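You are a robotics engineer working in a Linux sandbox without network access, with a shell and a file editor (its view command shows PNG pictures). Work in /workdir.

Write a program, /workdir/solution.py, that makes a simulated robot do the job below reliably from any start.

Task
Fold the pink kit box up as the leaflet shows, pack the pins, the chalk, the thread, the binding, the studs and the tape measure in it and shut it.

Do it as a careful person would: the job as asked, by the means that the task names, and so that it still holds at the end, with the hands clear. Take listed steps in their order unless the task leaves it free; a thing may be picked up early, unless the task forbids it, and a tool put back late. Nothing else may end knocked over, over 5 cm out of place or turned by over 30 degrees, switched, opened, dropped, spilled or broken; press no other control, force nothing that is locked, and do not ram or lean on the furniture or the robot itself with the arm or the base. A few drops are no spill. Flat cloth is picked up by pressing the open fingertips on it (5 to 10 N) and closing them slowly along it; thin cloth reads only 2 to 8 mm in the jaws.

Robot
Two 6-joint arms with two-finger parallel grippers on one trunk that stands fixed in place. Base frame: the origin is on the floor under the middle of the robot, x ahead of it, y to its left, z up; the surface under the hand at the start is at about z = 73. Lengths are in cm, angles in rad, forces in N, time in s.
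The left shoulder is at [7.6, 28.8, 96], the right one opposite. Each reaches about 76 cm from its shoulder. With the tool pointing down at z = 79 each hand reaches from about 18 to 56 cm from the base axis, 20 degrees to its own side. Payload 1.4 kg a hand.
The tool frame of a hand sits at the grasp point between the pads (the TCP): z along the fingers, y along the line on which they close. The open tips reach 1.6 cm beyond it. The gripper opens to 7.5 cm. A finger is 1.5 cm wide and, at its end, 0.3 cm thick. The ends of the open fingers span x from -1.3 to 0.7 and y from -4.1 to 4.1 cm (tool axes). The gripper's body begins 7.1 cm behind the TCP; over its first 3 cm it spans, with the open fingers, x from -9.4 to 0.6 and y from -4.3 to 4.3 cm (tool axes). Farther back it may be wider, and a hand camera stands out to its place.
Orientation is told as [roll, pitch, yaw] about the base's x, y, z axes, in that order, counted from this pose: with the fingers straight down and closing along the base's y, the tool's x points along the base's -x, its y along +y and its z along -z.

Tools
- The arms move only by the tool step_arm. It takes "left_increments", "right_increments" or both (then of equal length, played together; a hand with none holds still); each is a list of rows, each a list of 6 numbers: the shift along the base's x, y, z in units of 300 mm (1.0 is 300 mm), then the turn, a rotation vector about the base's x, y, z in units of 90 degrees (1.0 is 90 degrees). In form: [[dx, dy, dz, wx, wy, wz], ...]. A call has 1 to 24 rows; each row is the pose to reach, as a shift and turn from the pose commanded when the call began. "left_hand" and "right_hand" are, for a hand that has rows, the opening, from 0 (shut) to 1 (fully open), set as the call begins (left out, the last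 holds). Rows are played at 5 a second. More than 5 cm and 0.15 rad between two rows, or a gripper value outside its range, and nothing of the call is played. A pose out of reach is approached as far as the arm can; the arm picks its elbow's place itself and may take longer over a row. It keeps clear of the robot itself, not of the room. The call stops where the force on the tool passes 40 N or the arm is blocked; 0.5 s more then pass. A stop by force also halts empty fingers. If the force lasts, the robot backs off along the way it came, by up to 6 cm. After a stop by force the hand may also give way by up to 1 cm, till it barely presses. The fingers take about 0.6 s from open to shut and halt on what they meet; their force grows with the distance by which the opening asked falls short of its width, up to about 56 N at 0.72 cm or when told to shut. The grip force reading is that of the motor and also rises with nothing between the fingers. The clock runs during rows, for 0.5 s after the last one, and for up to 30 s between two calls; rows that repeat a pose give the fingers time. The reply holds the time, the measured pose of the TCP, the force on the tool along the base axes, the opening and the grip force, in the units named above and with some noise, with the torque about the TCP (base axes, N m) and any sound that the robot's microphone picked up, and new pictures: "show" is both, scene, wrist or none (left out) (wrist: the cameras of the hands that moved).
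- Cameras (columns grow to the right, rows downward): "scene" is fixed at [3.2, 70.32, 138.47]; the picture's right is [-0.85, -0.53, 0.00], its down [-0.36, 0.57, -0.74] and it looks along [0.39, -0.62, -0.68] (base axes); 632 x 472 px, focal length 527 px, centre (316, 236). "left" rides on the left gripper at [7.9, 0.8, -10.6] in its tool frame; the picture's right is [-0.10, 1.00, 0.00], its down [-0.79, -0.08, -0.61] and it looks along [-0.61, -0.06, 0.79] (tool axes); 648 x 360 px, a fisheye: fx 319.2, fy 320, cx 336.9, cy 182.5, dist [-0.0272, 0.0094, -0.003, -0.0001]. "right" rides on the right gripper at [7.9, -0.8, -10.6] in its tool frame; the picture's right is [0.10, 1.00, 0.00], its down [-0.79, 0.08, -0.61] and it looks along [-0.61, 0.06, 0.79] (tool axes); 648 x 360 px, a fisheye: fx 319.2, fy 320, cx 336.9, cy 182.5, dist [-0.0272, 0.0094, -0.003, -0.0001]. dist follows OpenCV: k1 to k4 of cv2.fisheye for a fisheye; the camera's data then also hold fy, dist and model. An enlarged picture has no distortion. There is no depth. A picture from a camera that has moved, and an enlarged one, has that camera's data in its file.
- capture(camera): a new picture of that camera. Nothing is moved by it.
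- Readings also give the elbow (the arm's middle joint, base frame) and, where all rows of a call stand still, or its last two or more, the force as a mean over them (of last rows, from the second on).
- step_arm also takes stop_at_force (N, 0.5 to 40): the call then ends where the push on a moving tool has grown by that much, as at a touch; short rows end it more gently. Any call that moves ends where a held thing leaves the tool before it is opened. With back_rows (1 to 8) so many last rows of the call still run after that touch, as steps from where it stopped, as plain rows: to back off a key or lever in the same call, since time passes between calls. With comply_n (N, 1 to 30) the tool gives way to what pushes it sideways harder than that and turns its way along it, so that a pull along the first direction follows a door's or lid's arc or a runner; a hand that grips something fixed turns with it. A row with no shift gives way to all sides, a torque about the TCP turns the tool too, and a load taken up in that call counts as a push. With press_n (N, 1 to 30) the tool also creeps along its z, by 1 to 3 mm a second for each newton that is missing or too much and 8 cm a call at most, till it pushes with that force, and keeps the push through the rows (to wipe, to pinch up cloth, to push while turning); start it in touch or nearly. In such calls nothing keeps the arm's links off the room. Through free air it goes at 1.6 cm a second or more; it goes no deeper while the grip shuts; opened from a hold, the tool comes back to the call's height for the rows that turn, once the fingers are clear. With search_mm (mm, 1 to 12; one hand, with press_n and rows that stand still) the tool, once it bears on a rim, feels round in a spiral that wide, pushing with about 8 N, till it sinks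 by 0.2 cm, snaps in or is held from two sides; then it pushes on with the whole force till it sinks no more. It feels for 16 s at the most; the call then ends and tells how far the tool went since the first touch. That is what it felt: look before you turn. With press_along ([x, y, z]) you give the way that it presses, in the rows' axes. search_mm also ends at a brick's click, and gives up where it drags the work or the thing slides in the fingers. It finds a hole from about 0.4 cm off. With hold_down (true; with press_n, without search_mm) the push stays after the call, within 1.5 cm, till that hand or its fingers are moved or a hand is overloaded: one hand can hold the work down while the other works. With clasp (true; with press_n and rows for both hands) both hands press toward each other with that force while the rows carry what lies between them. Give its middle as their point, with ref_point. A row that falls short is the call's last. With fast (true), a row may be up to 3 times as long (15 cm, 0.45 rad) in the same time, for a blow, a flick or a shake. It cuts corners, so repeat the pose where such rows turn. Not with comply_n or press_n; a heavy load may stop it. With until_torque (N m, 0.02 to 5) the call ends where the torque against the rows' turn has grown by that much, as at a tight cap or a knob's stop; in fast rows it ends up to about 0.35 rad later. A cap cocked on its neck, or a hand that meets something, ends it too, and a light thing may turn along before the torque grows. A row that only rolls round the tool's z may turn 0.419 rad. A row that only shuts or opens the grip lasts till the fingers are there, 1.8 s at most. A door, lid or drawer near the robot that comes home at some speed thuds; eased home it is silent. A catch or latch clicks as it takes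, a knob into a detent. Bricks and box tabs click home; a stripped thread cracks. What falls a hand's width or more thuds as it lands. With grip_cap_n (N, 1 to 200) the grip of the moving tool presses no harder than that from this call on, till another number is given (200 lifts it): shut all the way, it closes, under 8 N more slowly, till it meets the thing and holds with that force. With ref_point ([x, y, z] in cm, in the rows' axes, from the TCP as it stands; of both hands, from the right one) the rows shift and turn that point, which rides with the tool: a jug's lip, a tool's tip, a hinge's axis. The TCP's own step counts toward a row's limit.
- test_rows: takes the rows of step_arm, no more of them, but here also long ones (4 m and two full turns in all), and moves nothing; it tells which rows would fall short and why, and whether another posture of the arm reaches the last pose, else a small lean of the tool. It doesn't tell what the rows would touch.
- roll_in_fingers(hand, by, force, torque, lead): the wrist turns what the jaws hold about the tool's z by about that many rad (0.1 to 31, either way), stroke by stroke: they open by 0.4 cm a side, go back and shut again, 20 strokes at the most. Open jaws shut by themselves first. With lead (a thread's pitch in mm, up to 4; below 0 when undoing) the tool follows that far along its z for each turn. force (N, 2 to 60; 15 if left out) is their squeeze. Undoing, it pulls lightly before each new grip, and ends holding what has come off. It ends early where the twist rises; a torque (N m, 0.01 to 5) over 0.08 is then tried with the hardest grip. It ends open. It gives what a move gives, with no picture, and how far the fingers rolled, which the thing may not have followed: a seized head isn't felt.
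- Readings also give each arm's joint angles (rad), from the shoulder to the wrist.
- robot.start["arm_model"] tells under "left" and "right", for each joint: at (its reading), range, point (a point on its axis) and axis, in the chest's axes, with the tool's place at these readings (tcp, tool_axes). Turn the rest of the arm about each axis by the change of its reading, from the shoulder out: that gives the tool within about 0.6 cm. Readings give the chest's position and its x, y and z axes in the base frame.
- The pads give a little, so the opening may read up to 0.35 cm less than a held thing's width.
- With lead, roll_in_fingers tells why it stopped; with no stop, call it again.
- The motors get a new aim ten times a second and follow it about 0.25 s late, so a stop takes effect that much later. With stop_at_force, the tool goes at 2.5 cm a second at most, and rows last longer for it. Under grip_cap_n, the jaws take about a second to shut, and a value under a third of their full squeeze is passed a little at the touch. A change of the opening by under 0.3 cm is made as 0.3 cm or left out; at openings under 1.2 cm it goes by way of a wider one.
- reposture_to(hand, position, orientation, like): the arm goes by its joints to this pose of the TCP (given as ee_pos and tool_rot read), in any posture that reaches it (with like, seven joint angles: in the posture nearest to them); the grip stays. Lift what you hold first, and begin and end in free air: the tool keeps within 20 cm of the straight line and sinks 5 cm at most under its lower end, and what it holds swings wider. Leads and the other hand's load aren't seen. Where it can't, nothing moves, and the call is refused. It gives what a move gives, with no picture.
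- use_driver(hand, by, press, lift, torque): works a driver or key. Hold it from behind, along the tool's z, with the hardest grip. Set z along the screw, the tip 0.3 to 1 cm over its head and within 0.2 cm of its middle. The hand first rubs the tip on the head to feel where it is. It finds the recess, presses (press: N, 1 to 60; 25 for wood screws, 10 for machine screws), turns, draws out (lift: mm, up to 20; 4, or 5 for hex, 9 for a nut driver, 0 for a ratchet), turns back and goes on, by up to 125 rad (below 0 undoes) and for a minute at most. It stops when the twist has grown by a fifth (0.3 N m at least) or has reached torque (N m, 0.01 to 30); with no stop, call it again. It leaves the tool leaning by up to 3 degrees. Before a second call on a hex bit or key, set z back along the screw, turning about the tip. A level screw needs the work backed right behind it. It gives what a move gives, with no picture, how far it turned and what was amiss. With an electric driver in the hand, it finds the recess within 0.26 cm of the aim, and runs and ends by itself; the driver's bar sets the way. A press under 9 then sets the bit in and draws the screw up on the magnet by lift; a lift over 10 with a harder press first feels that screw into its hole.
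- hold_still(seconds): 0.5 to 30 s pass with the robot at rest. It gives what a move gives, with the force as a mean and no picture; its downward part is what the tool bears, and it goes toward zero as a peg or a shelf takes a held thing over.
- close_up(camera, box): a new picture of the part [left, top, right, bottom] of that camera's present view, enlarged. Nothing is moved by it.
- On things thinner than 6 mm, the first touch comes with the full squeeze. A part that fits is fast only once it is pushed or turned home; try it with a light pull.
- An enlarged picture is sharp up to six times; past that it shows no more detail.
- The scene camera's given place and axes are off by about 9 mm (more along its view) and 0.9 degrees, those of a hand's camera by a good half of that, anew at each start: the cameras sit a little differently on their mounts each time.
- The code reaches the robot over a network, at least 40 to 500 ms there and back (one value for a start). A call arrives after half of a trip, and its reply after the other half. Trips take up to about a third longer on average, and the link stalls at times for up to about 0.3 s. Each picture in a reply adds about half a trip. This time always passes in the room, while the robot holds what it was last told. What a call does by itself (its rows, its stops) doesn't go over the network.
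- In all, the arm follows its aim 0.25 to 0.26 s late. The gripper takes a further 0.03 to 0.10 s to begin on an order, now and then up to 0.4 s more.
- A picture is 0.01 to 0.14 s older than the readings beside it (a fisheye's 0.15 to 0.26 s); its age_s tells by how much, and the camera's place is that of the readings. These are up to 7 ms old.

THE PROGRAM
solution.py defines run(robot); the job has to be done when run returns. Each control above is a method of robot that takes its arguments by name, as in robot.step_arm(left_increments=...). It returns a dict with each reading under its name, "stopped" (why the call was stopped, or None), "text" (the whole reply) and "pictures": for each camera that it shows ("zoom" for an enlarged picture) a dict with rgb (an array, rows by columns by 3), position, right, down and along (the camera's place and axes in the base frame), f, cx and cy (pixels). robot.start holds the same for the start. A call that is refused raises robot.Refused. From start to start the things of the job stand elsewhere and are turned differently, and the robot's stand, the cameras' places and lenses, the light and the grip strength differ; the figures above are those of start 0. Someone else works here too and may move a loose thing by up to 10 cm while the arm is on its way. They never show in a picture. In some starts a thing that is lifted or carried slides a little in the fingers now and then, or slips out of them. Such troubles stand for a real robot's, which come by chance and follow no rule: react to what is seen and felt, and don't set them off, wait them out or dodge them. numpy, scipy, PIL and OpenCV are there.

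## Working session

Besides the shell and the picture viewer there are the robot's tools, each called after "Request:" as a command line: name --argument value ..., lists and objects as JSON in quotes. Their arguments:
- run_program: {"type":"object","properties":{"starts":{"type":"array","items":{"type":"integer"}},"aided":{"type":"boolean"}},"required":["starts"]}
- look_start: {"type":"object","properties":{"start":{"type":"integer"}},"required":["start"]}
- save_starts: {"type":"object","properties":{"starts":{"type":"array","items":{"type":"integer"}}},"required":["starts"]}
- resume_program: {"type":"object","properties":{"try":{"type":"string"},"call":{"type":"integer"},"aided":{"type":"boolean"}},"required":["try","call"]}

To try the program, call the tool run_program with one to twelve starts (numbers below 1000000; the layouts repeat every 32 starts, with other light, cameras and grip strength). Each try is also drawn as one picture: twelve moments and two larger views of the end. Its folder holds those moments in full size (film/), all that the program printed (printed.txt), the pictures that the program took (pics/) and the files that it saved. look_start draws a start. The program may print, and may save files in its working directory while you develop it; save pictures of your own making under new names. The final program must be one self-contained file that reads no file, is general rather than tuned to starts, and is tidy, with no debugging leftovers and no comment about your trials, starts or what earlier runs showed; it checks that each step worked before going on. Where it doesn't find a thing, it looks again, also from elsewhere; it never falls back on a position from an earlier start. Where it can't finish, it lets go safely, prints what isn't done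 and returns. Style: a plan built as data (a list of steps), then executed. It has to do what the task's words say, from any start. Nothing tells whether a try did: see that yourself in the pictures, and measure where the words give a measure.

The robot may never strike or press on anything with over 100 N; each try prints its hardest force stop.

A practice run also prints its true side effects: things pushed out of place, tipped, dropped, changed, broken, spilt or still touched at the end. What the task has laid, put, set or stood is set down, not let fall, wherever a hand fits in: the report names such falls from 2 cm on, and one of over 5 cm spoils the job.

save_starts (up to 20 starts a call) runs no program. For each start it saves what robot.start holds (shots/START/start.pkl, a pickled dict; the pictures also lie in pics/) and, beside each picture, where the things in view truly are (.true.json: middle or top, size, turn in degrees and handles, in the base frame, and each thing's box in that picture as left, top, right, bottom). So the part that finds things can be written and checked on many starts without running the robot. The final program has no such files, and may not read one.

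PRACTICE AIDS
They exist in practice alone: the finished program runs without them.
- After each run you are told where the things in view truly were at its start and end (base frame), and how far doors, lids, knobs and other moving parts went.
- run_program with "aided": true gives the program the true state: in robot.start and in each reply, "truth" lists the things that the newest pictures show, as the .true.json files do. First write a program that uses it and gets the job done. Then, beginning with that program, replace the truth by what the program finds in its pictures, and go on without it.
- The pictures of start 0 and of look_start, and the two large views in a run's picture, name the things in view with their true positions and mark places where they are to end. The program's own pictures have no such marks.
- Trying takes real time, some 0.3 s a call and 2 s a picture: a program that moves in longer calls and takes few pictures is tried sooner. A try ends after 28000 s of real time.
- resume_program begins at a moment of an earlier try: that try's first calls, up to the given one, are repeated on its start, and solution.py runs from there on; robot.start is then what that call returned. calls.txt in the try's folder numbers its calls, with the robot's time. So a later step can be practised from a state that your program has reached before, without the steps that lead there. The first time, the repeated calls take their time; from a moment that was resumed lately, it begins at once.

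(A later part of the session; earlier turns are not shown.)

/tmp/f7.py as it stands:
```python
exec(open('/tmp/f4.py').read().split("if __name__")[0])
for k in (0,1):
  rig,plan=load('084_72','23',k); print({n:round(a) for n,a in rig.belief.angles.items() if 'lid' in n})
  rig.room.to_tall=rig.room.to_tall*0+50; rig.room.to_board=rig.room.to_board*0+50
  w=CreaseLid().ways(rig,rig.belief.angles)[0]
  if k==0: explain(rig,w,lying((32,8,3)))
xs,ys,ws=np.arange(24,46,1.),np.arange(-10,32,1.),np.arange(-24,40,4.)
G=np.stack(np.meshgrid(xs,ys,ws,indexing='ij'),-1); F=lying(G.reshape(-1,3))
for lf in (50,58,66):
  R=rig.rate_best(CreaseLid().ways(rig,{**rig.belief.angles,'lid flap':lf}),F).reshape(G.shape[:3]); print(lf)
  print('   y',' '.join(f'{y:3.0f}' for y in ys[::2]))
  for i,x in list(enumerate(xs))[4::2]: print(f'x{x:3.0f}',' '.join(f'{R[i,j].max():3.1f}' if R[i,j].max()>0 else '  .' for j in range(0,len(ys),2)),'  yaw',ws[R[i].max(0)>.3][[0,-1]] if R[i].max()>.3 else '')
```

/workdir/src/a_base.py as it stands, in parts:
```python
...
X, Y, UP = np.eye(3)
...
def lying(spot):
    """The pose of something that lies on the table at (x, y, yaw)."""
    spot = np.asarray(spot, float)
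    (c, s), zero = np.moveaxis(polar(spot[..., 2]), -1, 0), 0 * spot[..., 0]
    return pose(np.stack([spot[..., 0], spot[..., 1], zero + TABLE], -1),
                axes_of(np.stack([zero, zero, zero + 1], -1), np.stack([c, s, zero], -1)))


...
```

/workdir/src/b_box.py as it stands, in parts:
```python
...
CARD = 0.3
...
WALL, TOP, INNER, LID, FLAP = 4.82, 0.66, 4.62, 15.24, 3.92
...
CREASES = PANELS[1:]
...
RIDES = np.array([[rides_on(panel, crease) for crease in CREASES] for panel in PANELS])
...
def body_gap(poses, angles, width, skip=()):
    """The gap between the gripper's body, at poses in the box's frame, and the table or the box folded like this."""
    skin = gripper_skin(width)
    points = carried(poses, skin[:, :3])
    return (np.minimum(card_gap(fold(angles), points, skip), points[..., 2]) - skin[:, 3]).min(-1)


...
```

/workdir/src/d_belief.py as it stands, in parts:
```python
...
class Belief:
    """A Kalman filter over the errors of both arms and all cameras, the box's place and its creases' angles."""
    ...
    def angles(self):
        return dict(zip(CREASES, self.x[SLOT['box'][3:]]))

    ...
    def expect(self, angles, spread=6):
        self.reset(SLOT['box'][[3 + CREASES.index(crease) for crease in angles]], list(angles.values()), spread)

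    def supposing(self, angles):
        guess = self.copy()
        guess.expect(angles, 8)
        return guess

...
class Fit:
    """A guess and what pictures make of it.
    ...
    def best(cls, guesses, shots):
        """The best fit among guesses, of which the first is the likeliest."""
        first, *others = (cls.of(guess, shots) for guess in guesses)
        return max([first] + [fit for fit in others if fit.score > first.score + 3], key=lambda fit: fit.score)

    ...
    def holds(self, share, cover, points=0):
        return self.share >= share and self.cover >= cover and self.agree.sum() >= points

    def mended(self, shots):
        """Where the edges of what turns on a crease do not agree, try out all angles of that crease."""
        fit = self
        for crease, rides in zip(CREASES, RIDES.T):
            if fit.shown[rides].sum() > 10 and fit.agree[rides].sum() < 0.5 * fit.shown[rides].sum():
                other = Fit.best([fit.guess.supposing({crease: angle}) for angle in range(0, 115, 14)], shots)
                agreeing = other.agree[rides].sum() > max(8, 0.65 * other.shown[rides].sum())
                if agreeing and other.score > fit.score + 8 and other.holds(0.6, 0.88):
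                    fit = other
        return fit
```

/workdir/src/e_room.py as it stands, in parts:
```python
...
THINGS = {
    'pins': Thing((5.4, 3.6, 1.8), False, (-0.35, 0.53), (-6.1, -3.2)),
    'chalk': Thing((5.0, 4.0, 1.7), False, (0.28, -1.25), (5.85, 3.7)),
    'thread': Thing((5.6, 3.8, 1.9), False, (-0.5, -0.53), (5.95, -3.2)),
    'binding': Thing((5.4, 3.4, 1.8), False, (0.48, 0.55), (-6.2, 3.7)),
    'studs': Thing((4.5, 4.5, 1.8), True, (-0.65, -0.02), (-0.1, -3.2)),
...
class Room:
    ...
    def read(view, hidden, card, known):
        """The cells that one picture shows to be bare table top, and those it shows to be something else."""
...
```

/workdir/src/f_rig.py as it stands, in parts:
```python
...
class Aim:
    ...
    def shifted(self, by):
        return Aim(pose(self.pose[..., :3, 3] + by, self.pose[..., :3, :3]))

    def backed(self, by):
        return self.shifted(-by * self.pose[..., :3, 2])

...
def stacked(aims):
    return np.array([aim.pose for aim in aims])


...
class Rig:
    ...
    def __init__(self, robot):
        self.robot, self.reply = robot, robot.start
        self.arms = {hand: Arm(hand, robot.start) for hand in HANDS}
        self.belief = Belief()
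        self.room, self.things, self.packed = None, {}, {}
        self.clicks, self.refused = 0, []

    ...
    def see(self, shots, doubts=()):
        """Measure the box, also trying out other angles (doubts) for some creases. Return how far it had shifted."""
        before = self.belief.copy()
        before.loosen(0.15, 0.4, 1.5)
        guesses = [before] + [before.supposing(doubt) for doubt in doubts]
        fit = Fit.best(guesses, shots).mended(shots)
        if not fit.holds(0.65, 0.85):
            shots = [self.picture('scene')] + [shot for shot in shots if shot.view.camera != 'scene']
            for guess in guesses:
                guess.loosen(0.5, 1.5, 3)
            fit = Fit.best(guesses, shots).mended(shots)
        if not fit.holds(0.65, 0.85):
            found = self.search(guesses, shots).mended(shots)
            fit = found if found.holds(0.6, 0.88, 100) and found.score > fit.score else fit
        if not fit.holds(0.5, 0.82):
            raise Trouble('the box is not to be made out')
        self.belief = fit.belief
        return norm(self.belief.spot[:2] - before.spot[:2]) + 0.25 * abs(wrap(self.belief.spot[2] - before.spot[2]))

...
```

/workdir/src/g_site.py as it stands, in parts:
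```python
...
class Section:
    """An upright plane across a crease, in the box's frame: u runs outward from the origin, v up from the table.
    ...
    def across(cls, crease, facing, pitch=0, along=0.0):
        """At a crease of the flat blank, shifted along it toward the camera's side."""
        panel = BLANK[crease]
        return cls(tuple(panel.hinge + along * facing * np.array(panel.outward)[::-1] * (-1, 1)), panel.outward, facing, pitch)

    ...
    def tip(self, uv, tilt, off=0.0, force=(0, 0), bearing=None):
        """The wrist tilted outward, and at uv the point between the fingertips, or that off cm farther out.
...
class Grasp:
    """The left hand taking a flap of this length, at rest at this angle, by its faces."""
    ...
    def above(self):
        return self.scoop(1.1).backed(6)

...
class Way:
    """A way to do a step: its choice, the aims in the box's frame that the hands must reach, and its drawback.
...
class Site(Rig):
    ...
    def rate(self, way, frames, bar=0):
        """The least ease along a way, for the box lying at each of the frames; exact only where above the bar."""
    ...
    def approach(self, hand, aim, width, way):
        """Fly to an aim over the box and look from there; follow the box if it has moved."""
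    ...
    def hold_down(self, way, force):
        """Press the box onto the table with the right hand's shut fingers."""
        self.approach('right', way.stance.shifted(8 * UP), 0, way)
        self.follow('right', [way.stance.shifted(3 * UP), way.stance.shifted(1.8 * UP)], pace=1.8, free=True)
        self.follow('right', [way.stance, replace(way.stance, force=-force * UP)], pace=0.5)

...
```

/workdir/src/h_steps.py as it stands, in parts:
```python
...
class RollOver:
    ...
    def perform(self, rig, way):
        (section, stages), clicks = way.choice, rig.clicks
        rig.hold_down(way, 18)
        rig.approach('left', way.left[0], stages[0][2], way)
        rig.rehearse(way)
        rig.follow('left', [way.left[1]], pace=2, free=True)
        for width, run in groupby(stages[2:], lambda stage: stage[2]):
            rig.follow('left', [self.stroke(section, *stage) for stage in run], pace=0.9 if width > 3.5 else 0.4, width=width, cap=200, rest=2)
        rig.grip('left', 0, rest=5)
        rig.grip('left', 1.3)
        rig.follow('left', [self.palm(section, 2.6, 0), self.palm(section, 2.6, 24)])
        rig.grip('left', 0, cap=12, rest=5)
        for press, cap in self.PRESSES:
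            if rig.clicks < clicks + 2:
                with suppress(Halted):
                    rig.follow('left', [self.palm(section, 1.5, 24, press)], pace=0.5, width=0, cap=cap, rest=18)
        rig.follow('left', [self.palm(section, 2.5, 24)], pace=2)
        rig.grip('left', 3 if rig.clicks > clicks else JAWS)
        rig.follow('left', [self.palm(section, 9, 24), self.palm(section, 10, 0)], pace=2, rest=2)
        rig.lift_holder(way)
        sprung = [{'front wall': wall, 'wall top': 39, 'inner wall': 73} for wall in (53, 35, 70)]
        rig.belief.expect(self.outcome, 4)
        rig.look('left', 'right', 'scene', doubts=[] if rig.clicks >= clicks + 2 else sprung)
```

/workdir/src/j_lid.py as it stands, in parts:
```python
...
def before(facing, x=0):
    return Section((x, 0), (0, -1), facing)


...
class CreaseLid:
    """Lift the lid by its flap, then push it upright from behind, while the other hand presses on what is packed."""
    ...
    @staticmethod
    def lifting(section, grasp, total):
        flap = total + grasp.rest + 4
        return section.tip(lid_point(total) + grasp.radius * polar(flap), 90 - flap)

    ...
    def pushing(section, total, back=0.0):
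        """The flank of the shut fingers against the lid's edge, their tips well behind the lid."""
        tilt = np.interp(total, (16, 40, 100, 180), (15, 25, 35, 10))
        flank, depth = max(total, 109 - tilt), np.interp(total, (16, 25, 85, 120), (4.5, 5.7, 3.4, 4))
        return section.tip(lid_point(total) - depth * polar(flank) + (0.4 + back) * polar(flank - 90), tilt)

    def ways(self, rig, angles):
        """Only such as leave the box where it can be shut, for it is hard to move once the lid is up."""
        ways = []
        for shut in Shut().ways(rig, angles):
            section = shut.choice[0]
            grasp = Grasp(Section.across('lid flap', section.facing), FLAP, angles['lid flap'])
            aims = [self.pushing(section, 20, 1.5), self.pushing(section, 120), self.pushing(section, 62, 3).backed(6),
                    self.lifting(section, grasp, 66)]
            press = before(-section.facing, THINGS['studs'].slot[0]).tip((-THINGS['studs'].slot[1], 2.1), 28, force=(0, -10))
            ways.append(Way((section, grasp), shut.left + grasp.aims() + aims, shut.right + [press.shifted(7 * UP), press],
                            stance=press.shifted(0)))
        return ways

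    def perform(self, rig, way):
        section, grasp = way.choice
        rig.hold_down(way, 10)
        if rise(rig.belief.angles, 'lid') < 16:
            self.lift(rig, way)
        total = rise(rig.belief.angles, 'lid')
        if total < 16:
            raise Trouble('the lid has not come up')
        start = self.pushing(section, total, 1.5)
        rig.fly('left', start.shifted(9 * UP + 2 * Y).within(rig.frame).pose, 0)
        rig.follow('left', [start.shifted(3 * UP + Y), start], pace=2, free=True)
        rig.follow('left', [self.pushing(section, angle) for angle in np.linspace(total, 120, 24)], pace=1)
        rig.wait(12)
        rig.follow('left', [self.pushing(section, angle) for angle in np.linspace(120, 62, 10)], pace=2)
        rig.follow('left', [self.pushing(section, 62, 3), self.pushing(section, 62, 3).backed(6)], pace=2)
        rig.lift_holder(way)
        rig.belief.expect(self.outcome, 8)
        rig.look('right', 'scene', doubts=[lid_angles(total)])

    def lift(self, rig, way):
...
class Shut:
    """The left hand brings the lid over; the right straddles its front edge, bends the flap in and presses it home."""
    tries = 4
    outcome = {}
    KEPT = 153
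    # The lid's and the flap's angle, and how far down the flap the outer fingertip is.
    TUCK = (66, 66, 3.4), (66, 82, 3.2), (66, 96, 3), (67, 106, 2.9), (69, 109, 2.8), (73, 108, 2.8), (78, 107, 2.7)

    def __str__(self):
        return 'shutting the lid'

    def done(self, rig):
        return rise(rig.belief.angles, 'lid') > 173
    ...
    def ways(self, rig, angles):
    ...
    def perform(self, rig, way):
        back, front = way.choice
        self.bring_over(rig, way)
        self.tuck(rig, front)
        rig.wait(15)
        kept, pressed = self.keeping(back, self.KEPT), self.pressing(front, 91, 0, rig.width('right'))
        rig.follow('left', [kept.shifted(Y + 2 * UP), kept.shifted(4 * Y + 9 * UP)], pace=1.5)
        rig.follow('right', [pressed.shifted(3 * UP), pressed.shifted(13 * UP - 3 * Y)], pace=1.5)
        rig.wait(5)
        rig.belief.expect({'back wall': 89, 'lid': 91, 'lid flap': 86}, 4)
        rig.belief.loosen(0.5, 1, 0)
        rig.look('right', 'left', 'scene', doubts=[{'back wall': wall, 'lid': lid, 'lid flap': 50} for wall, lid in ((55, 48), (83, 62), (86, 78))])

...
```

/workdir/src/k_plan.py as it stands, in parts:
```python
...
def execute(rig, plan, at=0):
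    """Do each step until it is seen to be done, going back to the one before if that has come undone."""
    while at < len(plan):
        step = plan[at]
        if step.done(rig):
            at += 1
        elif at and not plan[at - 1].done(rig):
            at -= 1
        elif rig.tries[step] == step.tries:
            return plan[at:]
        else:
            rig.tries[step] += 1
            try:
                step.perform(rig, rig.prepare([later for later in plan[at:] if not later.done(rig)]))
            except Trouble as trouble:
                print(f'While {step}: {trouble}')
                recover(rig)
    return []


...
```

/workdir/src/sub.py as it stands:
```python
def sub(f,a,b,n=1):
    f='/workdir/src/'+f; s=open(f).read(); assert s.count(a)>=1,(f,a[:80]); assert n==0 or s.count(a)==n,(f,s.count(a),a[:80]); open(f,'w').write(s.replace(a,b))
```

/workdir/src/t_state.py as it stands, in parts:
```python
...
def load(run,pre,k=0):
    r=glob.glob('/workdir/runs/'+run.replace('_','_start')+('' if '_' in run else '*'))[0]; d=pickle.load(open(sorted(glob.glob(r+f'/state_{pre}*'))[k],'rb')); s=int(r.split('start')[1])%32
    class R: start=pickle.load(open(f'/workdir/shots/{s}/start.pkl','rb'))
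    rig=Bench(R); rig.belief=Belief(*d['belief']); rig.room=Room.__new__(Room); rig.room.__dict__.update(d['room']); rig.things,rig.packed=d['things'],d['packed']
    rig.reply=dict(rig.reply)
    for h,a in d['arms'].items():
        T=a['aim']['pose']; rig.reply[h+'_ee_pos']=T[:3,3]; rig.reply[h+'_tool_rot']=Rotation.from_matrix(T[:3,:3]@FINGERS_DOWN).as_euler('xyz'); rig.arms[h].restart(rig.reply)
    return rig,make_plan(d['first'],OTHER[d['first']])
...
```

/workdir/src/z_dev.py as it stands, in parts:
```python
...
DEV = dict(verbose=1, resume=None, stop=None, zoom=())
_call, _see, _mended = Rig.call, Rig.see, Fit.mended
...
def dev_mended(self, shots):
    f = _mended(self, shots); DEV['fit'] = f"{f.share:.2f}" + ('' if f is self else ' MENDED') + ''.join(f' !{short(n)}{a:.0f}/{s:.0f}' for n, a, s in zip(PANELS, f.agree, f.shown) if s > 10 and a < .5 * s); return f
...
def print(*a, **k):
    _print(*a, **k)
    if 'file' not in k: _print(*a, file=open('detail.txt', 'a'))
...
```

```bash
cd /workdir; cat src/b_box.py; cat src/dev.sh src/build.sh; cat src/t_state.py; cat /tmp/f4.py; ls src; nproc
```

```text
# ---------------------------------------------------------------- the box

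CARD = 0.3
HALF_LENGTH, HALF_WIDTH = 10.65, 8.16
WALL, TOP, INNER, LID, FLAP = 4.82, 0.66, 4.62, 15.24, 3.92


@dataclass(frozen=True)
class Panel:
    """A panel of the flat blank. Its frame has the floor's middle as origin and y toward the lid."""
    parent: str
    hinge: tuple
    outward: tuple
    outline: tuple

    @property
    def length(self):
        return ((np.array(self.outline) - self.hinge) @ self.outward).max()

    @property
    def breadth(self):
        """Half the length of the edge that lies opposite the hinge."""
        corners = np.array(self.outline) - self.hinge
        return abs(corners[corners @ self.outward > self.length - 0.01] @ self.outward[::-1]).min()


def cut_blank():
    def both(*half):
        return half + tuple((-x, y) for x, y in half[::-1])

    blank = {
        'floor': Panel('', (0, 0), (0, 0), both((10.65, -8.16), (10.65, 8.16))),
        'front wall': Panel('floor', (0, -8.16), (0, -1), both((10.75, -12.98), (10.75, -8.16))),
        'wall top': Panel('front wall', (0, -12.98), (0, -1), both((10.35, -13.64), (10.35, -12.98))),
        'inner wall': Panel('wall top', (0, -13.64), (0, -1), both((10.15, -18.26), (10.35, -13.64))),
        'back wall': Panel('floor', (0, 8.16), (0, 1), both((10.68, 8.16), (10.68, 12.98))),
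        'lid': Panel('back wall', (0, 12.98), (0, 1), both((10.2, 12.98), (10.2, 28.22))),
        'lid flap': Panel('lid', (0, 28.22), (0, 1), both((9.72, 28.22), (8.58, 32.14)))}
    for s, side in ((-1, 'left '), (1, 'right ')):
        for name, parent, hinge, outward, outline in (
                ('side', 'floor', (10.65, 0), (1, 0), ((10.65, -7.82), (15.47, -7.82), (15.47, 7.82), (10.65, 7.82))),
                ('front ear', side + 'side', (13.1, -7.82), (0, -1),
                 ((10.93, -7.82), (10.93, -13.8), (14.35, -13.8), (15.29, -11.75), (15.29, -7.82))),
                ('back ear', side + 'side', (13.1, 7.82), (0, 1),
                 ((10.93, 7.82), (15.28, 7.82), (15.28, 11.35), (14.28, 13.33), (10.93, 13.33))),
                ('wing', 'lid', (10.2, 22), (1, 0), ((10.2, 13.4), (11.79, 14.12), (12.61, 15.04), (13.41, 16.27),
                                                     (14.22, 17.96), (14.22, 25.95), (10.2, 27.53)))):
            blank[side + name] = Panel(parent, (s * hinge[0], hinge[1]), (s * outward[0], outward[1]),
                                       tuple((s * x, y) for x, y in outline[::s]))
    return blank


BLANK = cut_blank()
PANELS = list(BLANK)
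CREASES = PANELS[1:]


def rides_on(panel, crease):
    return bool(panel) and (panel == crease or rides_on(BLANK[panel].parent, crease))


RIDES = np.array([[rides_on(panel, crease) for crease in CREASES] for panel in PANELS])


def solid(name):
    """A panel's faces (normal, offset, whether it is a bare cut) and points with directions along its rims."""
    creases = [p for n, p in BLANK.items() if p.parent and name in (n, p.parent)]
    faces, rims = [(*UP, CARD / 2, 0), (*-UP, CARD / 2, 0)], []
    corners = np.array(BLANK[name].outline)
    for a, b in zip(corners, np.roll(corners, -1, 0)):
        along, count = unit(b - a), int(norm(b - a) / 0.6)
        normal = np.array([along[1], -along[0]])
        cut = all(abs((a - p.hinge) @ p.outward) + abs((b - p.hinge) @ p.outward) > 0.01 for p in creases)
        faces.append((*normal, 0, normal @ a, cut))
        rims += [(PANELS.index(name), *a + (b - a) * (k + 0.5) / count, z, *along, 0)
                 for k in range(count) for z in (CARD / 2, -CARD / 2)]
    return np.array(faces), np.array(rims)


FACES = [solid(name)[0] for name in PANELS]
RIMS = np.concatenate([solid(name)[1] for name in PANELS])
RIM_PANEL = RIMS[:, 0].astype(int)


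def fold(angles):
    """The pose of each panel in the box's frame, whose origin is on the table."""
    frames = {'floor': pose(UP * CARD / 2, np.eye(3))}
    for name in CREASES:
        panel = BLANK[name]
        turn, hinge = rot(np.cross((*panel.outward, 0), UP), angles[name]), np.array((*panel.hinge, 0))
        frames[name] = frames[panel.parent] @ pose(hinge - turn @ hinge, turn)
    return np.array(list(frames.values()))


def rim_points(frames, chosen=slice(None)):
    T = frames[RIM_PANEL[chosen]]
    return dot(T[:, :3, :3], RIMS[chosen, None, 1:4]) + T[:, :3, 3]


def hits_pink(frames, origin, rays):
    """Whether each ray first meets a printed face of the card, rather than a cut edge or nothing."""
    depth, pink = np.full(len(rays), np.inf), np.zeros(len(rays), bool)
    for T, faces in zip(frames, FACES):
        normals = faces[:, :3] @ T[:3, :3].T
        rate = rays @ normals.T + 1e-12
        reach = (faces[:, 3] - normals @ (origin - T[:3, 3])) / rate
        entries = np.where(rate < 0, reach, -np.inf)
        near = entries.max(1)
        hit = (near < np.where(rate < 0, np.inf, reach).min(1)) & (near > 0) & (near < depth)
        depth[hit], pink[hit] = near[hit], faces[entries[hit].argmax(1), 4] == 0
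    return pink


def card_gap(frames, points, skip=()):
    """How far points are from the nearest panel."""
    gaps = []
    for T, name in zip(frames, PANELS):
        if name not in skip:
            low, high = np.min(BLANK[name].outline, 0), np.max(BLANK[name].outline, 0)
            local = (points - T[:3, 3]) @ T[:3, :3]
            gaps.append(box_distance(abs(local - (*(low + high) / 2, 0)) - (*(high - low) / 2, CARD / 2)))
    return np.min(gaps, 0, initial=np.inf)


def body_gap(poses, angles, width, skip=()):
    """The gap between the gripper's body, at poses in the box's frame, and the table or the box folded like this."""
    skin = gripper_skin(width)
    points = carried(poses, skin[:, :3])
    return (np.minimum(card_gap(fold(angles), points, skip), points[..., 2]) - skin[:, 3]).min(-1)


def rise(angles, crease):
    """The angle between the table and a panel, counting the creases between it and the floor."""
    return angles[crease] + rise(angles, BLANK[crease].parent) if crease in angles else 0
#!/bin/bash
# dev.sh "python lines" [RUN STATEPREFIX] : build with the overlay; with RUN, resume from a saved state (prints the call number)
cd /workdir/src; echo "$1" > /tmp/cfg.py
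if [ -n "$2" ]; then python3 - "$2" "$3" >> /tmp/cfg.py <<'PY'
import sys,glob,pickle,base64,zlib,re,numpy as np
d=glob.glob('/workdir/runs/'+sys.argv[1].replace('_','_start')+('' if '_' in sys.argv[1] else '*'))[0]; f=sorted(glob.glob(d+'/state_'+sys.argv[2]+'*'))[0]; s=pickle.load(open(f,'rb'))
s['room']={k:v.astype('f4') for k,v in s['room'].items()}
L=[l.split() for l in open(d+'/calls.txt') if 'hold_still' in l]; l=min(L,key=lambda l:abs(float(l[1])-s['time']))
print(d.split('/')[-1],f.split('/')[-1],'call',l,file=sys.stderr)
print("DEV['resume']=pickle.loads(zlib.decompress(base64.b64decode(%r)))"%base64.b64encode(zlib.compress(pickle.dumps(s))))
PY
fi
./build.sh z_dev.py /tmp/cfg.py
#!/bin/bash
# build.sh [overlay.py ...] : concatenate the sources (and development overlays) into solution.py
cd /workdir/src; cat [a-k]_*.py "$@" > ../solution.py; python3 -m py_compile ../solution.py && wc -l ../solution.py; rm -rf ../__pycache__
# load(run, prefix) -> offline rig at a saved state
import pickle,time,sys,glob
exec(''.join(open(f).read() for f in sorted(glob.glob('/workdir/src/[a-k]_*.py'))))
np.set_printoptions(precision=2,suppress=True,linewidth=200)
def load(run,pre,k=0):
    r=glob.glob('/workdir/runs/'+run.replace('_','_start')+('' if '_' in run else '*'))[0]; d=pickle.load(open(sorted(glob.glob(r+f'/state_{pre}*'))[k],'rb')); s=int(r.split('start')[1])%32
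    class R: start=pickle.load(open(f'/workdir/shots/{s}/start.pkl','rb'))
    rig=Bench(R); rig.belief=Belief(*d['belief']); rig.room=Room.__new__(Room); rig.room.__dict__.update(d['room']); rig.things,rig.packed=d['things'],d['packed']
    rig.reply=dict(rig.reply)
    for h,a in d['arms'].items():
        T=a['aim']['pose']; rig.reply[h+'_ee_pos']=T[:3,3]; rig.reply[h+'_tool_rot']=Rotation.from_matrix(T[:3,:3]@FINGERS_DOWN).as_euler('xyz'); rig.arms[h].restart(rig.reply)
    return rig,make_plan(d['first'],OTHER[d['first']])
def explain(rig,way,frame=None):
    frame=rig.frame if frame is None else frame
    for h in HANDS:
        for a in getattr(way,h):
            a=a.within(frame); e=rig.belief.x[SLOT[h]]; q=joints(h,a.pose)-e[:6]; c=a.command(h)-e[:6]; rm=lambda q:np.minimum(q-LIMITS[0],LIMITS[1]-q)
            print(h,a.pose[:3,3].round(0),'room',rm(q).min().round(2),'j',rm(q).argmin()+1,'cmd',rm(c).min().round(2),'j',rm(c).argmin()+1,'trunk',trunk_gap(h,a.pose).round(1),'room',rig.room_gap(balls(h,a.pose),BALLS[:,3]).round(1),'lean',norm(chain(h,c+e[:6])[0][:3,3]-a.pose[:3,3]).round(1))
    if len(way.hold): print('stance',rig.find_stance(way,rig.belief.angles,frame)[0])
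exec(open('/workdir/src/t_state.py').read())
def draw(rig,pts=()):
    r=rig.room; im=np.zeros((*r.to_tall.shape,3),np.uint8)+40; im[r.to_edge>0]=(120,170,210); im[r.to_board<0]=(90,90,90); im[r.to_tall<0]=(0,0,200); im[painted(outlines(rig.belief.frames()))]=(200,150,250)
    for p in pts: cv2.circle(im,tuple(((p[:2]-CORNER)/CELL)[::-1].astype(int).tolist()),3,(0,255,0),-1)
    return im[::-1,::-1]
def loadno(f):
    d=pickle.load(open(f,'rb'))
    class R: start=d['reply']
    rig=Bench(R); rig.belief=Belief(*d['belief']); rig.room=Room.__new__(Room); rig.room.__dict__.update(d['room']); rig.things,rig.packed=d['things'],d['packed']; return rig,d
if __name__=='__main__':
  ims=[]
  for f in glob.glob('/workdir/runs/087_start44/noway*'):
    rig,d=loadno(f); h=d['hand']; sp,path=rig.flight(h,d['goal'],d['floor']); P=np.r_[[rig.tool(h)],stacked(path)]; g=rig.clearances(h,P)
    print(h,P[0,:3,3],joints(h,P[0]),P[-1,:3,3],sp,g.min(1),g[:,0],g[:,-1]); b=balls(h,P[g[4].argmin()]); w=b[(lookup(rig.room.to_tall,b)-BALLS[:,3]).argmin()]; print(w); ims.append(draw(rig,[w]))
  for run,pre in (('084_43','21'),('084_45','16'),('084_46','19'),('084_42','18'),('084_67','18'),('084_71','18'),('084_72','18')):
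    rig,plan=load(run,pre); ims.append(draw(rig))
  ims+=[0*ims[0]]*(-len(ims)%4); cv2.imwrite('/tmp/a.png',np.vstack([np.hstack(ims[i:i+4]) for i in range(0,len(ims),4)]))
a_base.py
b_box.py
build.sh
c_eye.py
d_belief.py
dev.sh
e_room.py
f_rig.py
g_site.py
h_steps.py
i_pack.py
j_lid.py
k_plan.py
sub.py
t_cal.py
t_cal2.py
t_col.py
t_fing.py
t_itc.py
t_kin.py
t_look.py
t_plan.py
t_room.py
t_state.py
z_dev.py
2
```

```bash
cd /workdir; cat src/z_dev.py; cat src/sub.py; cat det
```

```text
# ================================================================ development overlay
import pickle, time, base64, zlib
np.set_printoptions(precision=1, suppress=True, linewidth=200)
TRUTH, SEEN, LOG = {}, {}, []
DEV = dict(verbose=1, resume=None, stop=None, zoom=())
_call, _see, _mended = Rig.call, Rig.see, Fit.mended
def short(n): return ''.join(w[0] for w in n.split())
def dev_call(self, name, **kw):
    r = _call(self, name, **kw)
    for t in r.get('truth', []):
        n = t['name'].replace('pink kit box ', '').replace('lid wing', 'wing'); TRUTH[n] = t; SEEN[n] = self.reply['time']
    if 'click' in r['text'] or 'thud' in r['text']: note(self, [l for l in r['text'].split('\n') if 'click' in l or 'thud' in l])
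    if name == 'step_arm' and (r['stopped'] or 'short' in r['text']): note(self, 'STOP', r['stopped'], [l[:150] for l in r['text'].split('\n') if 'short' in l])
    return r
def note(rig, *a): print(f"{rig.reply['time']:.0f}", *a, file=open('detail.txt', 'a'))
def dev_mended(self, shots):
    f = _mended(self, shots); DEV['fit'] = f"{f.share:.2f}" + ('' if f is self else ' MENDED') + ''.join(f' !{short(n)}{a:.0f}/{s:.0f}' for n, a, s in zip(PANELS, f.agree, f.shown) if s > 10 and a < .5 * s); return f
Fit.mended = dev_mended
def status(rig):
    t = TRUTH.get('pink kit box'); s = rig.belief.spot; o = f'({s[0]:.0f},{s[1]:.0f},{wrap(s[2]):.0f})'
    if t:
        e = s - [*t['centre'][:2], t['yaw']]; e[2] = wrap(e[2]); o += f' e{e}' + (f" tilt{t['tilt']}" if t['tilt'] else '')
    for n, a in rig.belief.angles.items():
        v = TRUTH.get(n, {}).get('now', np.nan); fresh = SEEN.get(n, -9) > rig.reply['time'] - 3
        if fresh and abs(a - v) > 6 or abs(a - rig.told.get(n, 0)) > 3.5 or (fresh and abs(v - rig.told.get(n + '!', 0)) > 3.5):
            o += f" {short(n)}={a:.0f}/{v:.0f}{'' if fresh else '?'}"; rig.told[n] = a
            if fresh: rig.told[n + '!'] = v
    return o
def dev_see(self, shots, doubts=()):
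    b = self.belief.copy()
    try: return _see(self, shots, doubts)
    finally:
        note(self, 'see', ''.join(s.view.camera[0] for s in shots), DEV.get('fit'), status(self))
        LOG.append((self.reply['time'], b, [(replace(s.view, rgb=cv2.imencode('.png', s.view.rgb)[1]), s.tool, np.packbits(s.hidden)) for s in shots], doubts, self.belief.copy(), dict(TRUTH), dict(SEEN)))
        pickle.dump([(t, (b.x, b.P), [(v.__dict__, tl, h) for v, tl, h in s], d, (a.x, a.P), T, S) for t, b, s, d, a, T, S in LOG[-1:]][0], open('looks.pkl', 'ab')); LOG.clear()
Rig.call, Rig.see, Rig.told = dev_call, dev_see, {}
def peek(rig, tag, *hands, cams=('scene', 'left', 'right')):
    for c in cams: rig.call('capture', camera=c)
    t = TRUTH.get('pink kit box', {})
    note(rig, ' *', tag, np.round((np.linalg.inv(rig.frame) @ [*t['centre'], 1])[:2], 1), t.get('yaw'), t.get('tilt') or '', ' '.join(f"{short(n)}={v['now']:.0f}" for n, v in TRUTH.items() if 'now' in v and SEEN[n] > rig.reply['time'] - 1.5 and any(k in n for k in DEV.get('only', ('',)))),
         *[f"{h[0]}: F{(rig.frame[:3, :3].T @ rig.reply[h + '_wrist_force']).round().astype(int)} w{rig.width(h)} off{(np.linalg.inv(rig.frame)[:3, :3] @ (read_pose(rig.reply, h) - rig.arms[h].aim.pose)[:3, 3])}" for h in hands])
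def zoom(rig, name, size=34):
    p = View.of('scene', rig.call('capture', camera='scene')['pictures']['scene']); P = rig.frame[:3, 3] + 4 * UP
    u, v = p.project(P); w = min(315, p.focal[0] * size / 2 / norm(P - p.origin)); h = min(235, w * .75); u, v = np.clip(u, w, 632 - w), np.clip(v, h, 472 - h)
    cv2.imwrite(f"z{rig.reply['time']:05.0f}_{name}.png", rig.call('close_up', camera='scene', box=[int(u - w), int(v - h), int(u + w), int(v + h)])['pictures']['zoom']['rgb'][..., ::-1])
def save(rig, at, plan):
    rig.wait(.5)
    d = dict(at=at, first=plan[0].crease.split()[0], belief=(rig.belief.x, rig.belief.P), room=rig.room.__dict__, things=rig.things, packed=rig.packed, truth=TRUTH, time=rig.reply['time'],
             arms={h: {**a.__dict__, 'aim': a.aim.__dict__} for h, a in rig.arms.items()})
    pickle.dump(d, open(f"state_{at:02d}_{rig.reply['time']:06.1f}.pkl", 'wb'))
class Stop(BaseException): pass
_prepare, _slide, _execute, _survey, _plan = Site.prepare, Site.slide, execute, Bench.survey, best_plan
def dev_prepare(self, steps):
    at = self.plan.index(steps[0])
    if DEV['stop'] is not None and at >= DEV['stop']: save(self, at, self.plan); raise Stop
    save(self, at, self.plan); t = self.reply['time']; way = _prepare(self, steps); c = way.choice
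    if self.reply['time'] > t: save(self, at, self.plan)
    c = c[0] if isinstance(c, tuple) and isinstance(c[0], Section) else c; c = getattr(c, 'section', c); c = (np.round(c.origin, 1).tolist(), c.facing, c.pitch) if isinstance(c, Section) else c if len(str(c)) < 50 else ''
    note(self, '==', at, steps[0], c, f'{self.rate(way, self.frame[None])[0]:.1f}'); return way
def dev_slide(self, handle, path):
    note(self, 'slide', handle.choice and (handle.choice[0], handle.choice[1].section.pitch), path[0], path[-1]); _slide(self, handle, path)
def dev_execute(rig, plan):
    rig.plan = plan; return _execute(rig, plan, DEV.get('at', DEV['resume']['at']) if DEV['resume'] else 0)
Site.prepare, Site.slide, execute = dev_prepare, dev_slide, dev_execute
def dev_survey(rig):
    d = DEV['resume']
    if not d: _survey(rig); note(rig, 'things', {n: (round(float(norm(s[:2] - TRUTH[n]['centre'][:2])), 1) if n in TRUTH else s) for n, (s, f) in rig.things.items()}); return
    rig.belief = Belief(*d['belief']); rig.room = Room.__new__(Room); rig.room.__dict__.update(d['room']); rig.things, rig.packed = d['things'], d['packed'] or {}; TRUTH.update(d['truth']); SEEN.update(dict.fromkeys(TRUTH, -9))
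    for h, a in d['arms'].items(): rig.arms[h].__dict__.update(a, aim=Aim(**a['aim']))
    rig.told.update(rig.belief.angles); rig.told.update({n + '!': a for n, a in rig.belief.angles.items()})
def best_plan(rig):
    d = DEV['resume']; return make_plan(d['first'], OTHER[d['first']]) if d else _plan(rig)
Bench.survey = dev_survey
_run, _print = run, print
def print(*a, **k):
    _print(*a, **k)
    if 'file' not in k: _print(*a, file=open('detail.txt', 'a'))
def run(robot):
    try: _run(robot)
    except Stop: print('stopped')
    print('cpu', round(time.process_time()))
_move, _wait = Rig.move, Rig.wait
def traced(rig): return getattr(rig, 'tracing', False)
def dev_move(self, hand, aims, **kw):
    try:
        _move(self, hand, aims, **kw); off = (read_pose(self.reply, hand) - self.arms[hand].aim.pose)[:3, 3]
        if kw.get('free'): print(hand[0], round(self.reply['time']), *off.round(2), *np.degrees(self.arms[hand].trim).round(2), *joints(hand, self.arms[hand].aim.pose).round(2), file=open('free.txt', 'a'))
    finally:
        if traced(self):
            import inspect; f = [x for x in inspect.stack()[1:] if x.function not in ('follow', 'grip', 'move')][0]
            if f.function not in ('fly',):
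                peek(self, f"{f.function[:4]}:{f.lineno}", *DEV.get('hands', [hand]), cams=DEV.get('cams', ('scene', hand)))
                if DEV.get('zooms') and hand in DEV.get('zoomhand', HANDS): zoom(self, f'{f.lineno}', DEV['zooms'])
def dev_wait(self, s):
    _wait(self, s)
    if traced(self) and s > 1: peek(self, f'wait{s}', 'left', cams=DEV.get('cams', ('scene', 'left')))
Rig.move, Rig.wait = dev_move, dev_wait
_prep2 = Site.prepare
def dev_prepare2(self, steps):
    self.tracing = False
    if DEV.get('once') and self.__dict__.setdefault('begun', []).count(steps[0]) >= DEV['once']: save(self, self.plan.index(steps[0]), self.plan); raise Stop
    way = _prep2(self, steps); self.__dict__.setdefault('begun', []).append(steps[0]); self.tracing = self.plan.index(steps[0]) in DEV.get('trace', ()); return way
Site.prepare = dev_prepare2
_spot = Bench.spot_thing
def dev_spot(self, name, views, miss, *a):
    ok = _spot(self, name, views, miss, *a)
    if hasattr(self, 'plan'):
        t = TRUTH.get(name); s = self.things.get(name, [0 * UP])[0]; fits = [round(f[0], 2) for v in views for f in find_thing(v, THINGS[name], self.foot_at)]
        note(self, ' thing', name, ok, np.array(fits).round(2).tolist(), t and np.r_[s[:2] - t['centre'][:2], wrap(2 * (s[2] - t['yaw'])) / 2 * (not THINGS[name].round)], t and t['tilt'] or '', self.packed.get(name, ''))
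    return ok
Bench.spot_thing = dev_spot
_fly = Rig.fly
def dev_fly(self, hand, goal, width=None, floor=0):
    try: _fly(self, hand, goal, width, floor)
    except Trouble as t:
        if 'no free way' in str(t):
            pickle.dump(dict(belief=(self.belief.x, self.belief.P), room=self.room and self.room.__dict__, packed=self.packed, things=self.things, reply={k: v for k, v in self.reply.items() if k != 'pictures'}, hand=hand, goal=goal, floor=floor), open(f"noway_{self.reply['time']:06.1f}.pkl", 'wb'))
        raise
Rig.fly = dev_fly
def sub(f,a,b,n=1):
    f='/workdir/src/'+f; s=open(f).read(); assert s.count(a)>=1,(f,a[:80]); assert n==0 or s.count(a)==n,(f,s.count(a),a[:80]); open(f,'w').write(s.replace(a,b))
#!/bin/bash
# det RUN_start [from to] | det RUN_start -t (around troubles)
d=$(ls -d /workdir/runs/${1%_*}_start${1#*_}); f() { sed -e 's/  */ /g' -e 's/\[ /[/g' -e 's/; the commanded pose is now the measured one//' -e 's/(the readings are from after the stop)//' -e 's/ l: F\[[^]]*\] w7.[0-9]*/ L/' $d/detail.txt | uniq | cut -c1-${W:-190}; }
if [ "$2" = -t ]; then f | grep -E -B${3:-2} -A${4:-1} "^While|STOP (stopped|None)" | grep -v "held thing"; elif [ "$2" = -s ]; then f | grep -E "==|slide|While" | sed -e 's/(\[.*) //' | awk '{printf "%s; ", $0}' | sed -e 's/== //g' -e 's/ the / /g'; echo; else f | awk -v a=${2:-0} -v b=${3:-1e9} '{if($1+0>0)t=$1+0} t>=a&&t<=b'; fi
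```

```bash
cd /workdir/src; mkdir -p ../bak/088; cp *.py ../bak/088/; cat > /tmp/e1.py <<'EOF'
import sys; sys.path.insert(0,'/workdir/src')
from sub import sub
sub('d_belief.py','''    def mended(self, shots):
        """Where the edges of what turns on a crease do not agree, try out all angles of that crease."""
        fit = self
        for crease, rides in zip(CREASES, RIDES.T):
            if fit.shown[rides].sum() > 10 and fit.agree[rides].sum() < 0.5 * fit.shown[rides].sum():
                other = Fit.best([fit.guess.supposing({crease: angle}) for angle in range(0, 115, 14)], shots)
                agreeing = other.agree[rides].sum() > max(8, 0.65 * other.shown[rides].sum())
                if agreeing and other.score > fit.score + 8 and other.holds(0.6, 0.88):
                    fit = other
        return fit
''','''    def mended(self, shots, worked):
        """Where the edges of what turns on a worked crease do not agree, try out the angles at which it may have come to rest."""
        fit = self
        for crease, rides in zip(CREASES, RIDES.T):
            if crease in worked and fit.shown[rides].sum() > max(10, 2 * fit.agree[rides].sum()):
                most = max(worked[crease], fit.guess.angles[crease]) + 12
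                other = Fit.best([fit.guess.supposing({crease: angle}) for angle in np.arange(most, -5, -14)], shots)
                agreeing = other.agree[rides].sum() > max(8, 0.65 * other.shown[rides].sum())
                if agreeing and other.belief.angles[crease] < most + 8 and other.score > fit.score + 8 and other.holds(0.6, 0.88):
                    fit = other
        return fit
''')
sub('f_rig.py','.mended(shots)','.mended(shots, self.worked)',3)
sub('f_rig.py','''        self.belief = Belief()
''','''        self.belief, self.worked = Belief(), Counter()
''')
sub('k_plan.py','''            rig.tries[step] += 1
''','''            rig.tries[step] += 1
            rig.worked |= Counter(step.outcome)
''')
sub('j_lid.py','''    outcome = {}
    KEPT''','''    outcome = {'back wall': 89, 'lid': 91, 'lid flap': 86}
    KEPT''')
sub('j_lid.py',"rig.belief.expect({'back wall': 89, 'lid': 91, 'lid flap': 86}, 4)","rig.belief.expect(self.outcome, 4)")
sub('j_lid.py','''    def lifting(section, grasp, total):
        flap = total + grasp.rest + 4
        return section.tip(''','''    def lifting(grasp, total):
        flap = total + grasp.rest + 4
        return replace(grasp.section, origin=(0, 0)).tip(''')
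sub('j_lid.py','self.lifting(section, grasp,','self.lifting(grasp,',0)
sub('j_lid.py','''        ways = []
        for shut in Shut().ways(rig, angles):
            section = shut.choice[0]
            grasp = Grasp(Section.across('lid flap', section.facing), FLAP, angles['lid flap'])
            aims = [self.pushing(section, 20, 1.5), self.pushing(section, 120), self.pushing(section, 62, 3).backed(6),
                    self.lifting(grasp, 66)]
            press = before(-section.facing, THINGS['studs'].slot[0]).tip((-THINGS['studs'].slot[1], 2.1), 28, force=(0, -10))
            ways.append(Way((section, grasp), shut.left + grasp.aims() + aims, shut.right + [press.shifted(7 * UP), press],
                            stance=press.shifted(0)))
        return ways
''','''        ways = []
        for shut, pitch in product(Shut().ways(rig, angles), (0, 15, -15, 30, -30)):
            section = shut.choice[0]
            grasp = Grasp(Section.across('lid flap', section.facing, pitch), FLAP, angles['lid flap'])
            aims = [self.pushing(section, 20, 1.5), self.pushing(section, 120), self.pushing(section, 62, 3).backed(6),
                    self.lifting(grasp, 66)]
            press = before(-section.facing, THINGS['studs'].slot[0]).tip((-THINGS['studs'].slot[1], 2.1), 28, force=(0, -10))
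            ways.append(Way((section, grasp), shut.left + grasp.aims() + aims, shut.right + [press.shifted(7 * UP), press],
                            abs(pitch) / 100, stance=press.shifted(0)))
        return ways
''')
sub('j_lid.py','''            self.lift(rig, way)''','''            self.lift(rig, way)''')
sub('j_lid.py','''        section, grasp = way.choice
        rig.approach('left', grasp.above(), 3.3, way)
        grasp = replace(grasp, rest=rig.belief.angles['lid flap'])''','''        rig.approach('left', way.choice[1].above(), 3.3, way)
        grasp = replace(way.choice[1], rest=rig.belief.angles['lid flap'])''')
sub('j_lid.py','''        section, grasp = way.choice
        rig.hold_down(way, 10)''','''        section = way.choice[0]
        rig.hold_down(way, 10)''')
sub('z_dev.py','''def dev_mended(self, shots):
    f = _mended(self, shots);''','''def dev_mended(self, shots, worked):
    f = _mended(self, shots, worked);''')
sub('z_dev.py','''    rig.plan = plan; return''','''    rig.plan = plan
    for s in plan[:DEV.get('at', DEV['resume']['at']) if DEV['resume'] else 0]: rig.worked |= Counter(s.outcome)
    return''')
EOF
python3 /tmp/e1.py && ./dev.sh "DEV.update()" && cd .. && time python3 /tmp/f7.py
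```

```text
2477 ../solution.py
{'lid': 3, 'lid flap': 114}
left [30. 37. 86.] room 0.15 j 4 cmd 0.15 j 4 trunk 8.1 room 45.5 lean 0.0
left [31. 28. 79.] room 0.67 j 5 cmd 0.67 j 5 trunk 4.2 room 45.5 lean 0.0
left [31. 18. 82.] room 0.6 j 5 cmd 0.6 j 5 trunk 5.5 room 45.5 lean 0.4
left [32. 15. 80.] room 0.77 j 3 cmd 0.76 j 3 trunk 5.8 room 45.5 lean 0.8
left [31. 34. 82.] room 0.81 j 4 cmd 0.81 j 4 trunk 7.7 room 45.5 lean 0.0
left [31. 34. 76.] room 0.8 j 3 cmd 0.8 j 3 trunk 4.9 room 45.5 lean 0.0
left [31. 36. 76.] room 0.81 j 3 cmd 0.81 j 3 trunk 4.9 room 45.5 lean 0.4
left [30. 38. 76.] room 0.91 j 4 cmd 0.91 j 4 trunk 4.4 room 45.5 lean 0.0
left [32. 12. 89.] room 0.8 j 4 cmd 0.8 j 4 trunk 12.0 room 45.5 lean 0.0
left [31. 33. 92.] room 0.3 j 4 cmd 0.3 j 4 trunk 9.2 room 45.5 lean 0.0
left [31. 22. 91.] room -0.83 j 4 cmd -0.83 j 4 trunk 7.1 room 45.5 lean 0.0
right [34. -3. 83.] room 0.74 j 5 cmd 0.74 j 5 trunk 8.9 room 45.5 lean 0.0
right [34. -2. 78.] room 0.76 j 5 cmd 0.76 j 5 trunk 7.8 room 45.5 lean 0.0
right [33.  2. 89.] room 0.54 j 4 cmd 0.54 j 4 trunk 15.7 room 45.5 lean 0.0
right [33.  2. 83.] room 1.03 j 5 cmd 1.03 j 5 trunk 9.9 room 45.5 lean 0.0
right [33.  1. 79.] room 0.59 j 4 cmd 0.59 j 4 trunk 8.7 room 45.5 lean 0.0
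right [32.  4. 84.] room 0.99 j 4 cmd 0.99 j 4 trunk 9.6 room 45.5 lean 0.0
right [32.  4. 77.] room 1.16 j 5 cmd 1.17 j 4 trunk 6.4 room 45.5 lean 4.7
{'lid': -1, 'lid flap': 60}
50
   y -10  -8  -6  -4  -2   0   2   4   6   8  10  12  14  16  18  20  22  24  26  28  30
x 28   .   .   .   .   . 0.1 0.1 0.1 0.1 0.1 0.1 0.1   .   .   .   .   .   .   .   .   .   yaw 
x 30 0.3 0.8 0.9 1.3 1.3 1.2 1.2 1.1 1.1 1.1 1.0 0.6   .   .   .   .   .   .   .   .   .   yaw [-8.  4.]
x 32 1.4 1.4 1.7 1.7 1.7 1.7 1.7 1.2 1.2 1.1 1.0 1.0 0.4   .   .   .   .   .   .   .   .   yaw [-16.   8.]
x 34 1.4 1.4 1.7 1.7 1.7 1.7 1.7 1.7 1.2 1.0 1.1 0.9 1.0   .   .   .   .   .   .   .   .   yaw [-16.  12.]
x 36 1.4 1.4 1.4 1.7 1.7 1.7 1.7 1.7 1.7 1.1 0.9 1.0 0.4   .   .   .   .   .   .   .   .   yaw [-16.  16.]
x 38 1.4 1.4 1.4 1.5 1.7 1.7 1.7 1.7 1.7 1.7 1.1 0.6   .   .   .   .   .   .   .   .   .   yaw [-12.  12.]
x 40 1.4 1.4 1.4 1.4 1.5 1.6 1.7 1.7 1.7 1.6 1.0   .   .   .   .   .   .   .   .   .   .   yaw [-12.  16.]
x 42 1.4 1.4 1.4 1.4 1.4 1.4 1.5 1.7 1.3 0.5   .   .   .   .   .   .   .   .   .   .   .   yaw [-8. 16.]
x 44 1.4 1.4 1.4 1.4 1.4 1.4 1.4 1.3 0.7   .   .   .   .   .   .   .   .   .   .   .   .   yaw [-8. 12.]
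58
   y -10  -8  -6  -4  -2   0   2   4   6   8  10  12  14  16  18  20  22  24  26  28  30
x 28   .   .   .   .   .   .   .   . 0.1 0.1 0.1 0.1   .   .   .   .   .   .   .   .   .   yaw 
x 30 0.0 0.0 0.2 0.7 0.7 1.2 1.2 1.1 0.9 0.7 0.8 0.6   .   .   .   .   .   .   .   .   .   yaw [-8.  4.]
x 32 1.4 1.4 1.4 1.4 1.3 1.5 1.7 1.2 1.2 0.8 0.7 0.8 0.4   .   .   .   .   .   .   .   .   yaw [-16.   8.]
x 34 1.4 1.4 1.4 1.4 1.4 1.3 1.5 1.7 1.2 1.0 0.7 0.7 0.8   .   .   .   .   .   .   .   .   yaw [-16.  12.]
x 36 1.4 1.4 1.4 1.4 1.4 1.4 1.3 1.5 1.7 1.1 0.9 0.7 0.4   .   .   .   .   .   .   .   .   yaw [-16.  12.]
x 38 1.4 1.4 1.4 1.4 1.4 1.4 1.4 1.2 1.5 1.7 1.1 0.5   .   .   .   .   .   .   .   .   .   yaw [-12.  12.]
x 40 1.4 1.4 1.4 1.4 1.4 1.4 1.3 1.3 1.3 1.6 1.0   .   .   .   .   .   .   .   .   .   .   yaw [-12.  16.]
x 42 1.4 1.4 1.4 1.4 1.4 1.4 1.4 1.4 1.1 0.5   .   .   .   .   .   .   .   .   .   .   .   yaw [-8. 12.]
x 44 1.0 1.4 1.4 1.4 1.4 1.4 1.4 1.1 0.7   .   .   .   .   .   .   .   .   .   .   .   .   yaw [-8. 12.]
66
   y -10  -8  -6  -4  -2   0   2   4   6   8  10  12  14  16  18  20  22  24  26  28  30
x 28   .   .   .   .   .   .   .   .   .   . 0.1 0.1   .   .   .   .   .   .   .   .   .   yaw 
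x 30 0.0 0.0 0.0 0.0 0.1 0.6 0.7 1.1 0.9 0.4 0.3 0.4   .   .   .   .   .   .   .   .   .   yaw [-8.  4.]
x 32 1.2 1.4 1.4 1.4 1.0 0.8 1.0 1.2 1.2 0.8 0.3 0.3 0.4   .   .   .   .   .   .   .   .   yaw [-16.   8.]
x 34 1.4 1.4 1.4 1.4 1.4 1.0 0.8 0.9 1.2 1.1 0.7 0.2 0.3   .   .   .   .   .   .   .   .   yaw [-16.   4.]
x 36 1.4 1.4 1.4 1.4 1.4 1.4 1.0 0.8 0.9 1.1 1.1 0.7 0.1   .   .   .   .   .   .   .   .   yaw [-16.   8.]
x 38 1.4 1.4 1.4 1.4 1.4 1.4 1.4 1.0 0.8 0.9 1.1 0.5   .   .   .   .   .   .   .   .   .   yaw [-12.  12.]
x 40 0.9 1.4 1.3 1.4 1.4 1.4 1.4 1.4 1.1 0.7 1.0   .   .   .   .   .   .   .   .   .   .   yaw [-12.  12.]
x 42 0.8 1.2 1.4 1.4 1.4 1.4 1.4 1.4 1.1 0.5   .   .   .   .   .   .   .   .   .   .   .   yaw [-8. 12.]
x 44 0.7 0.6 1.4 1.2 1.4 1.4 1.4 1.1 0.6   .   .   .   .   .   .   .   .   .   .   .   .   yaw [-8.  8.]
real	0m2.639s
user	0m2.678s
sys	0m0.139s
```

```bash
cd /workdir/src; cat > /tmp/e1.py <<'EOF'
import sys; sys.path.insert(0,'/workdir/src')
from sub import sub
sub('j_lid.py','''            ways.append(Way((section, grasp), shut.left + grasp.aims() + aims, shut.right + [press.shifted(7 * UP), press],
                            abs(pitch) / 100, stance=press.shifted(0)))
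''','''            if body_gap(stacked(grasp.aims()), angles, CARD, ['lid', 'lid flap']).min() > 0.1:
                ways.append(Way((section, grasp), shut.left + grasp.aims() + aims, shut.right + [press.shifted(7 * UP), press],
                                abs(pitch) / 100, stance=press.shifted(0)))
''')
EOF
python3 /tmp/e1.py && ./dev.sh "DEV.update()" && cd .. && python3 - <<'EOF'
exec(open('/workdir/src/t_state.py').read())
rig,plan=load('084_72','23',1)
print([(w.choice[0].facing,w.choice[1].section.pitch,round(rig.rate(w,lying((36,2,0))[None])[0],1)) for w in CreaseLid().ways(rig,rig.belief.angles)])
EOF
```

```text
2478 ../solution.py
[(1, 0, np.float64(-1.7)), (1, 15, np.float64(-4.7)), (1, -15, np.float64(1.3)), (1, 30, np.float64(-8.7)), (1, -30, np.float64(0.3)), (-1, 0, np.float64(-2.3)), (-1, 15, np.float64(-2.6)), (-1, -15, np.float64(-3.3)), (-1, 30, np.float64(-3.5)), (-1, -30, np.float64(-6.0))]
```

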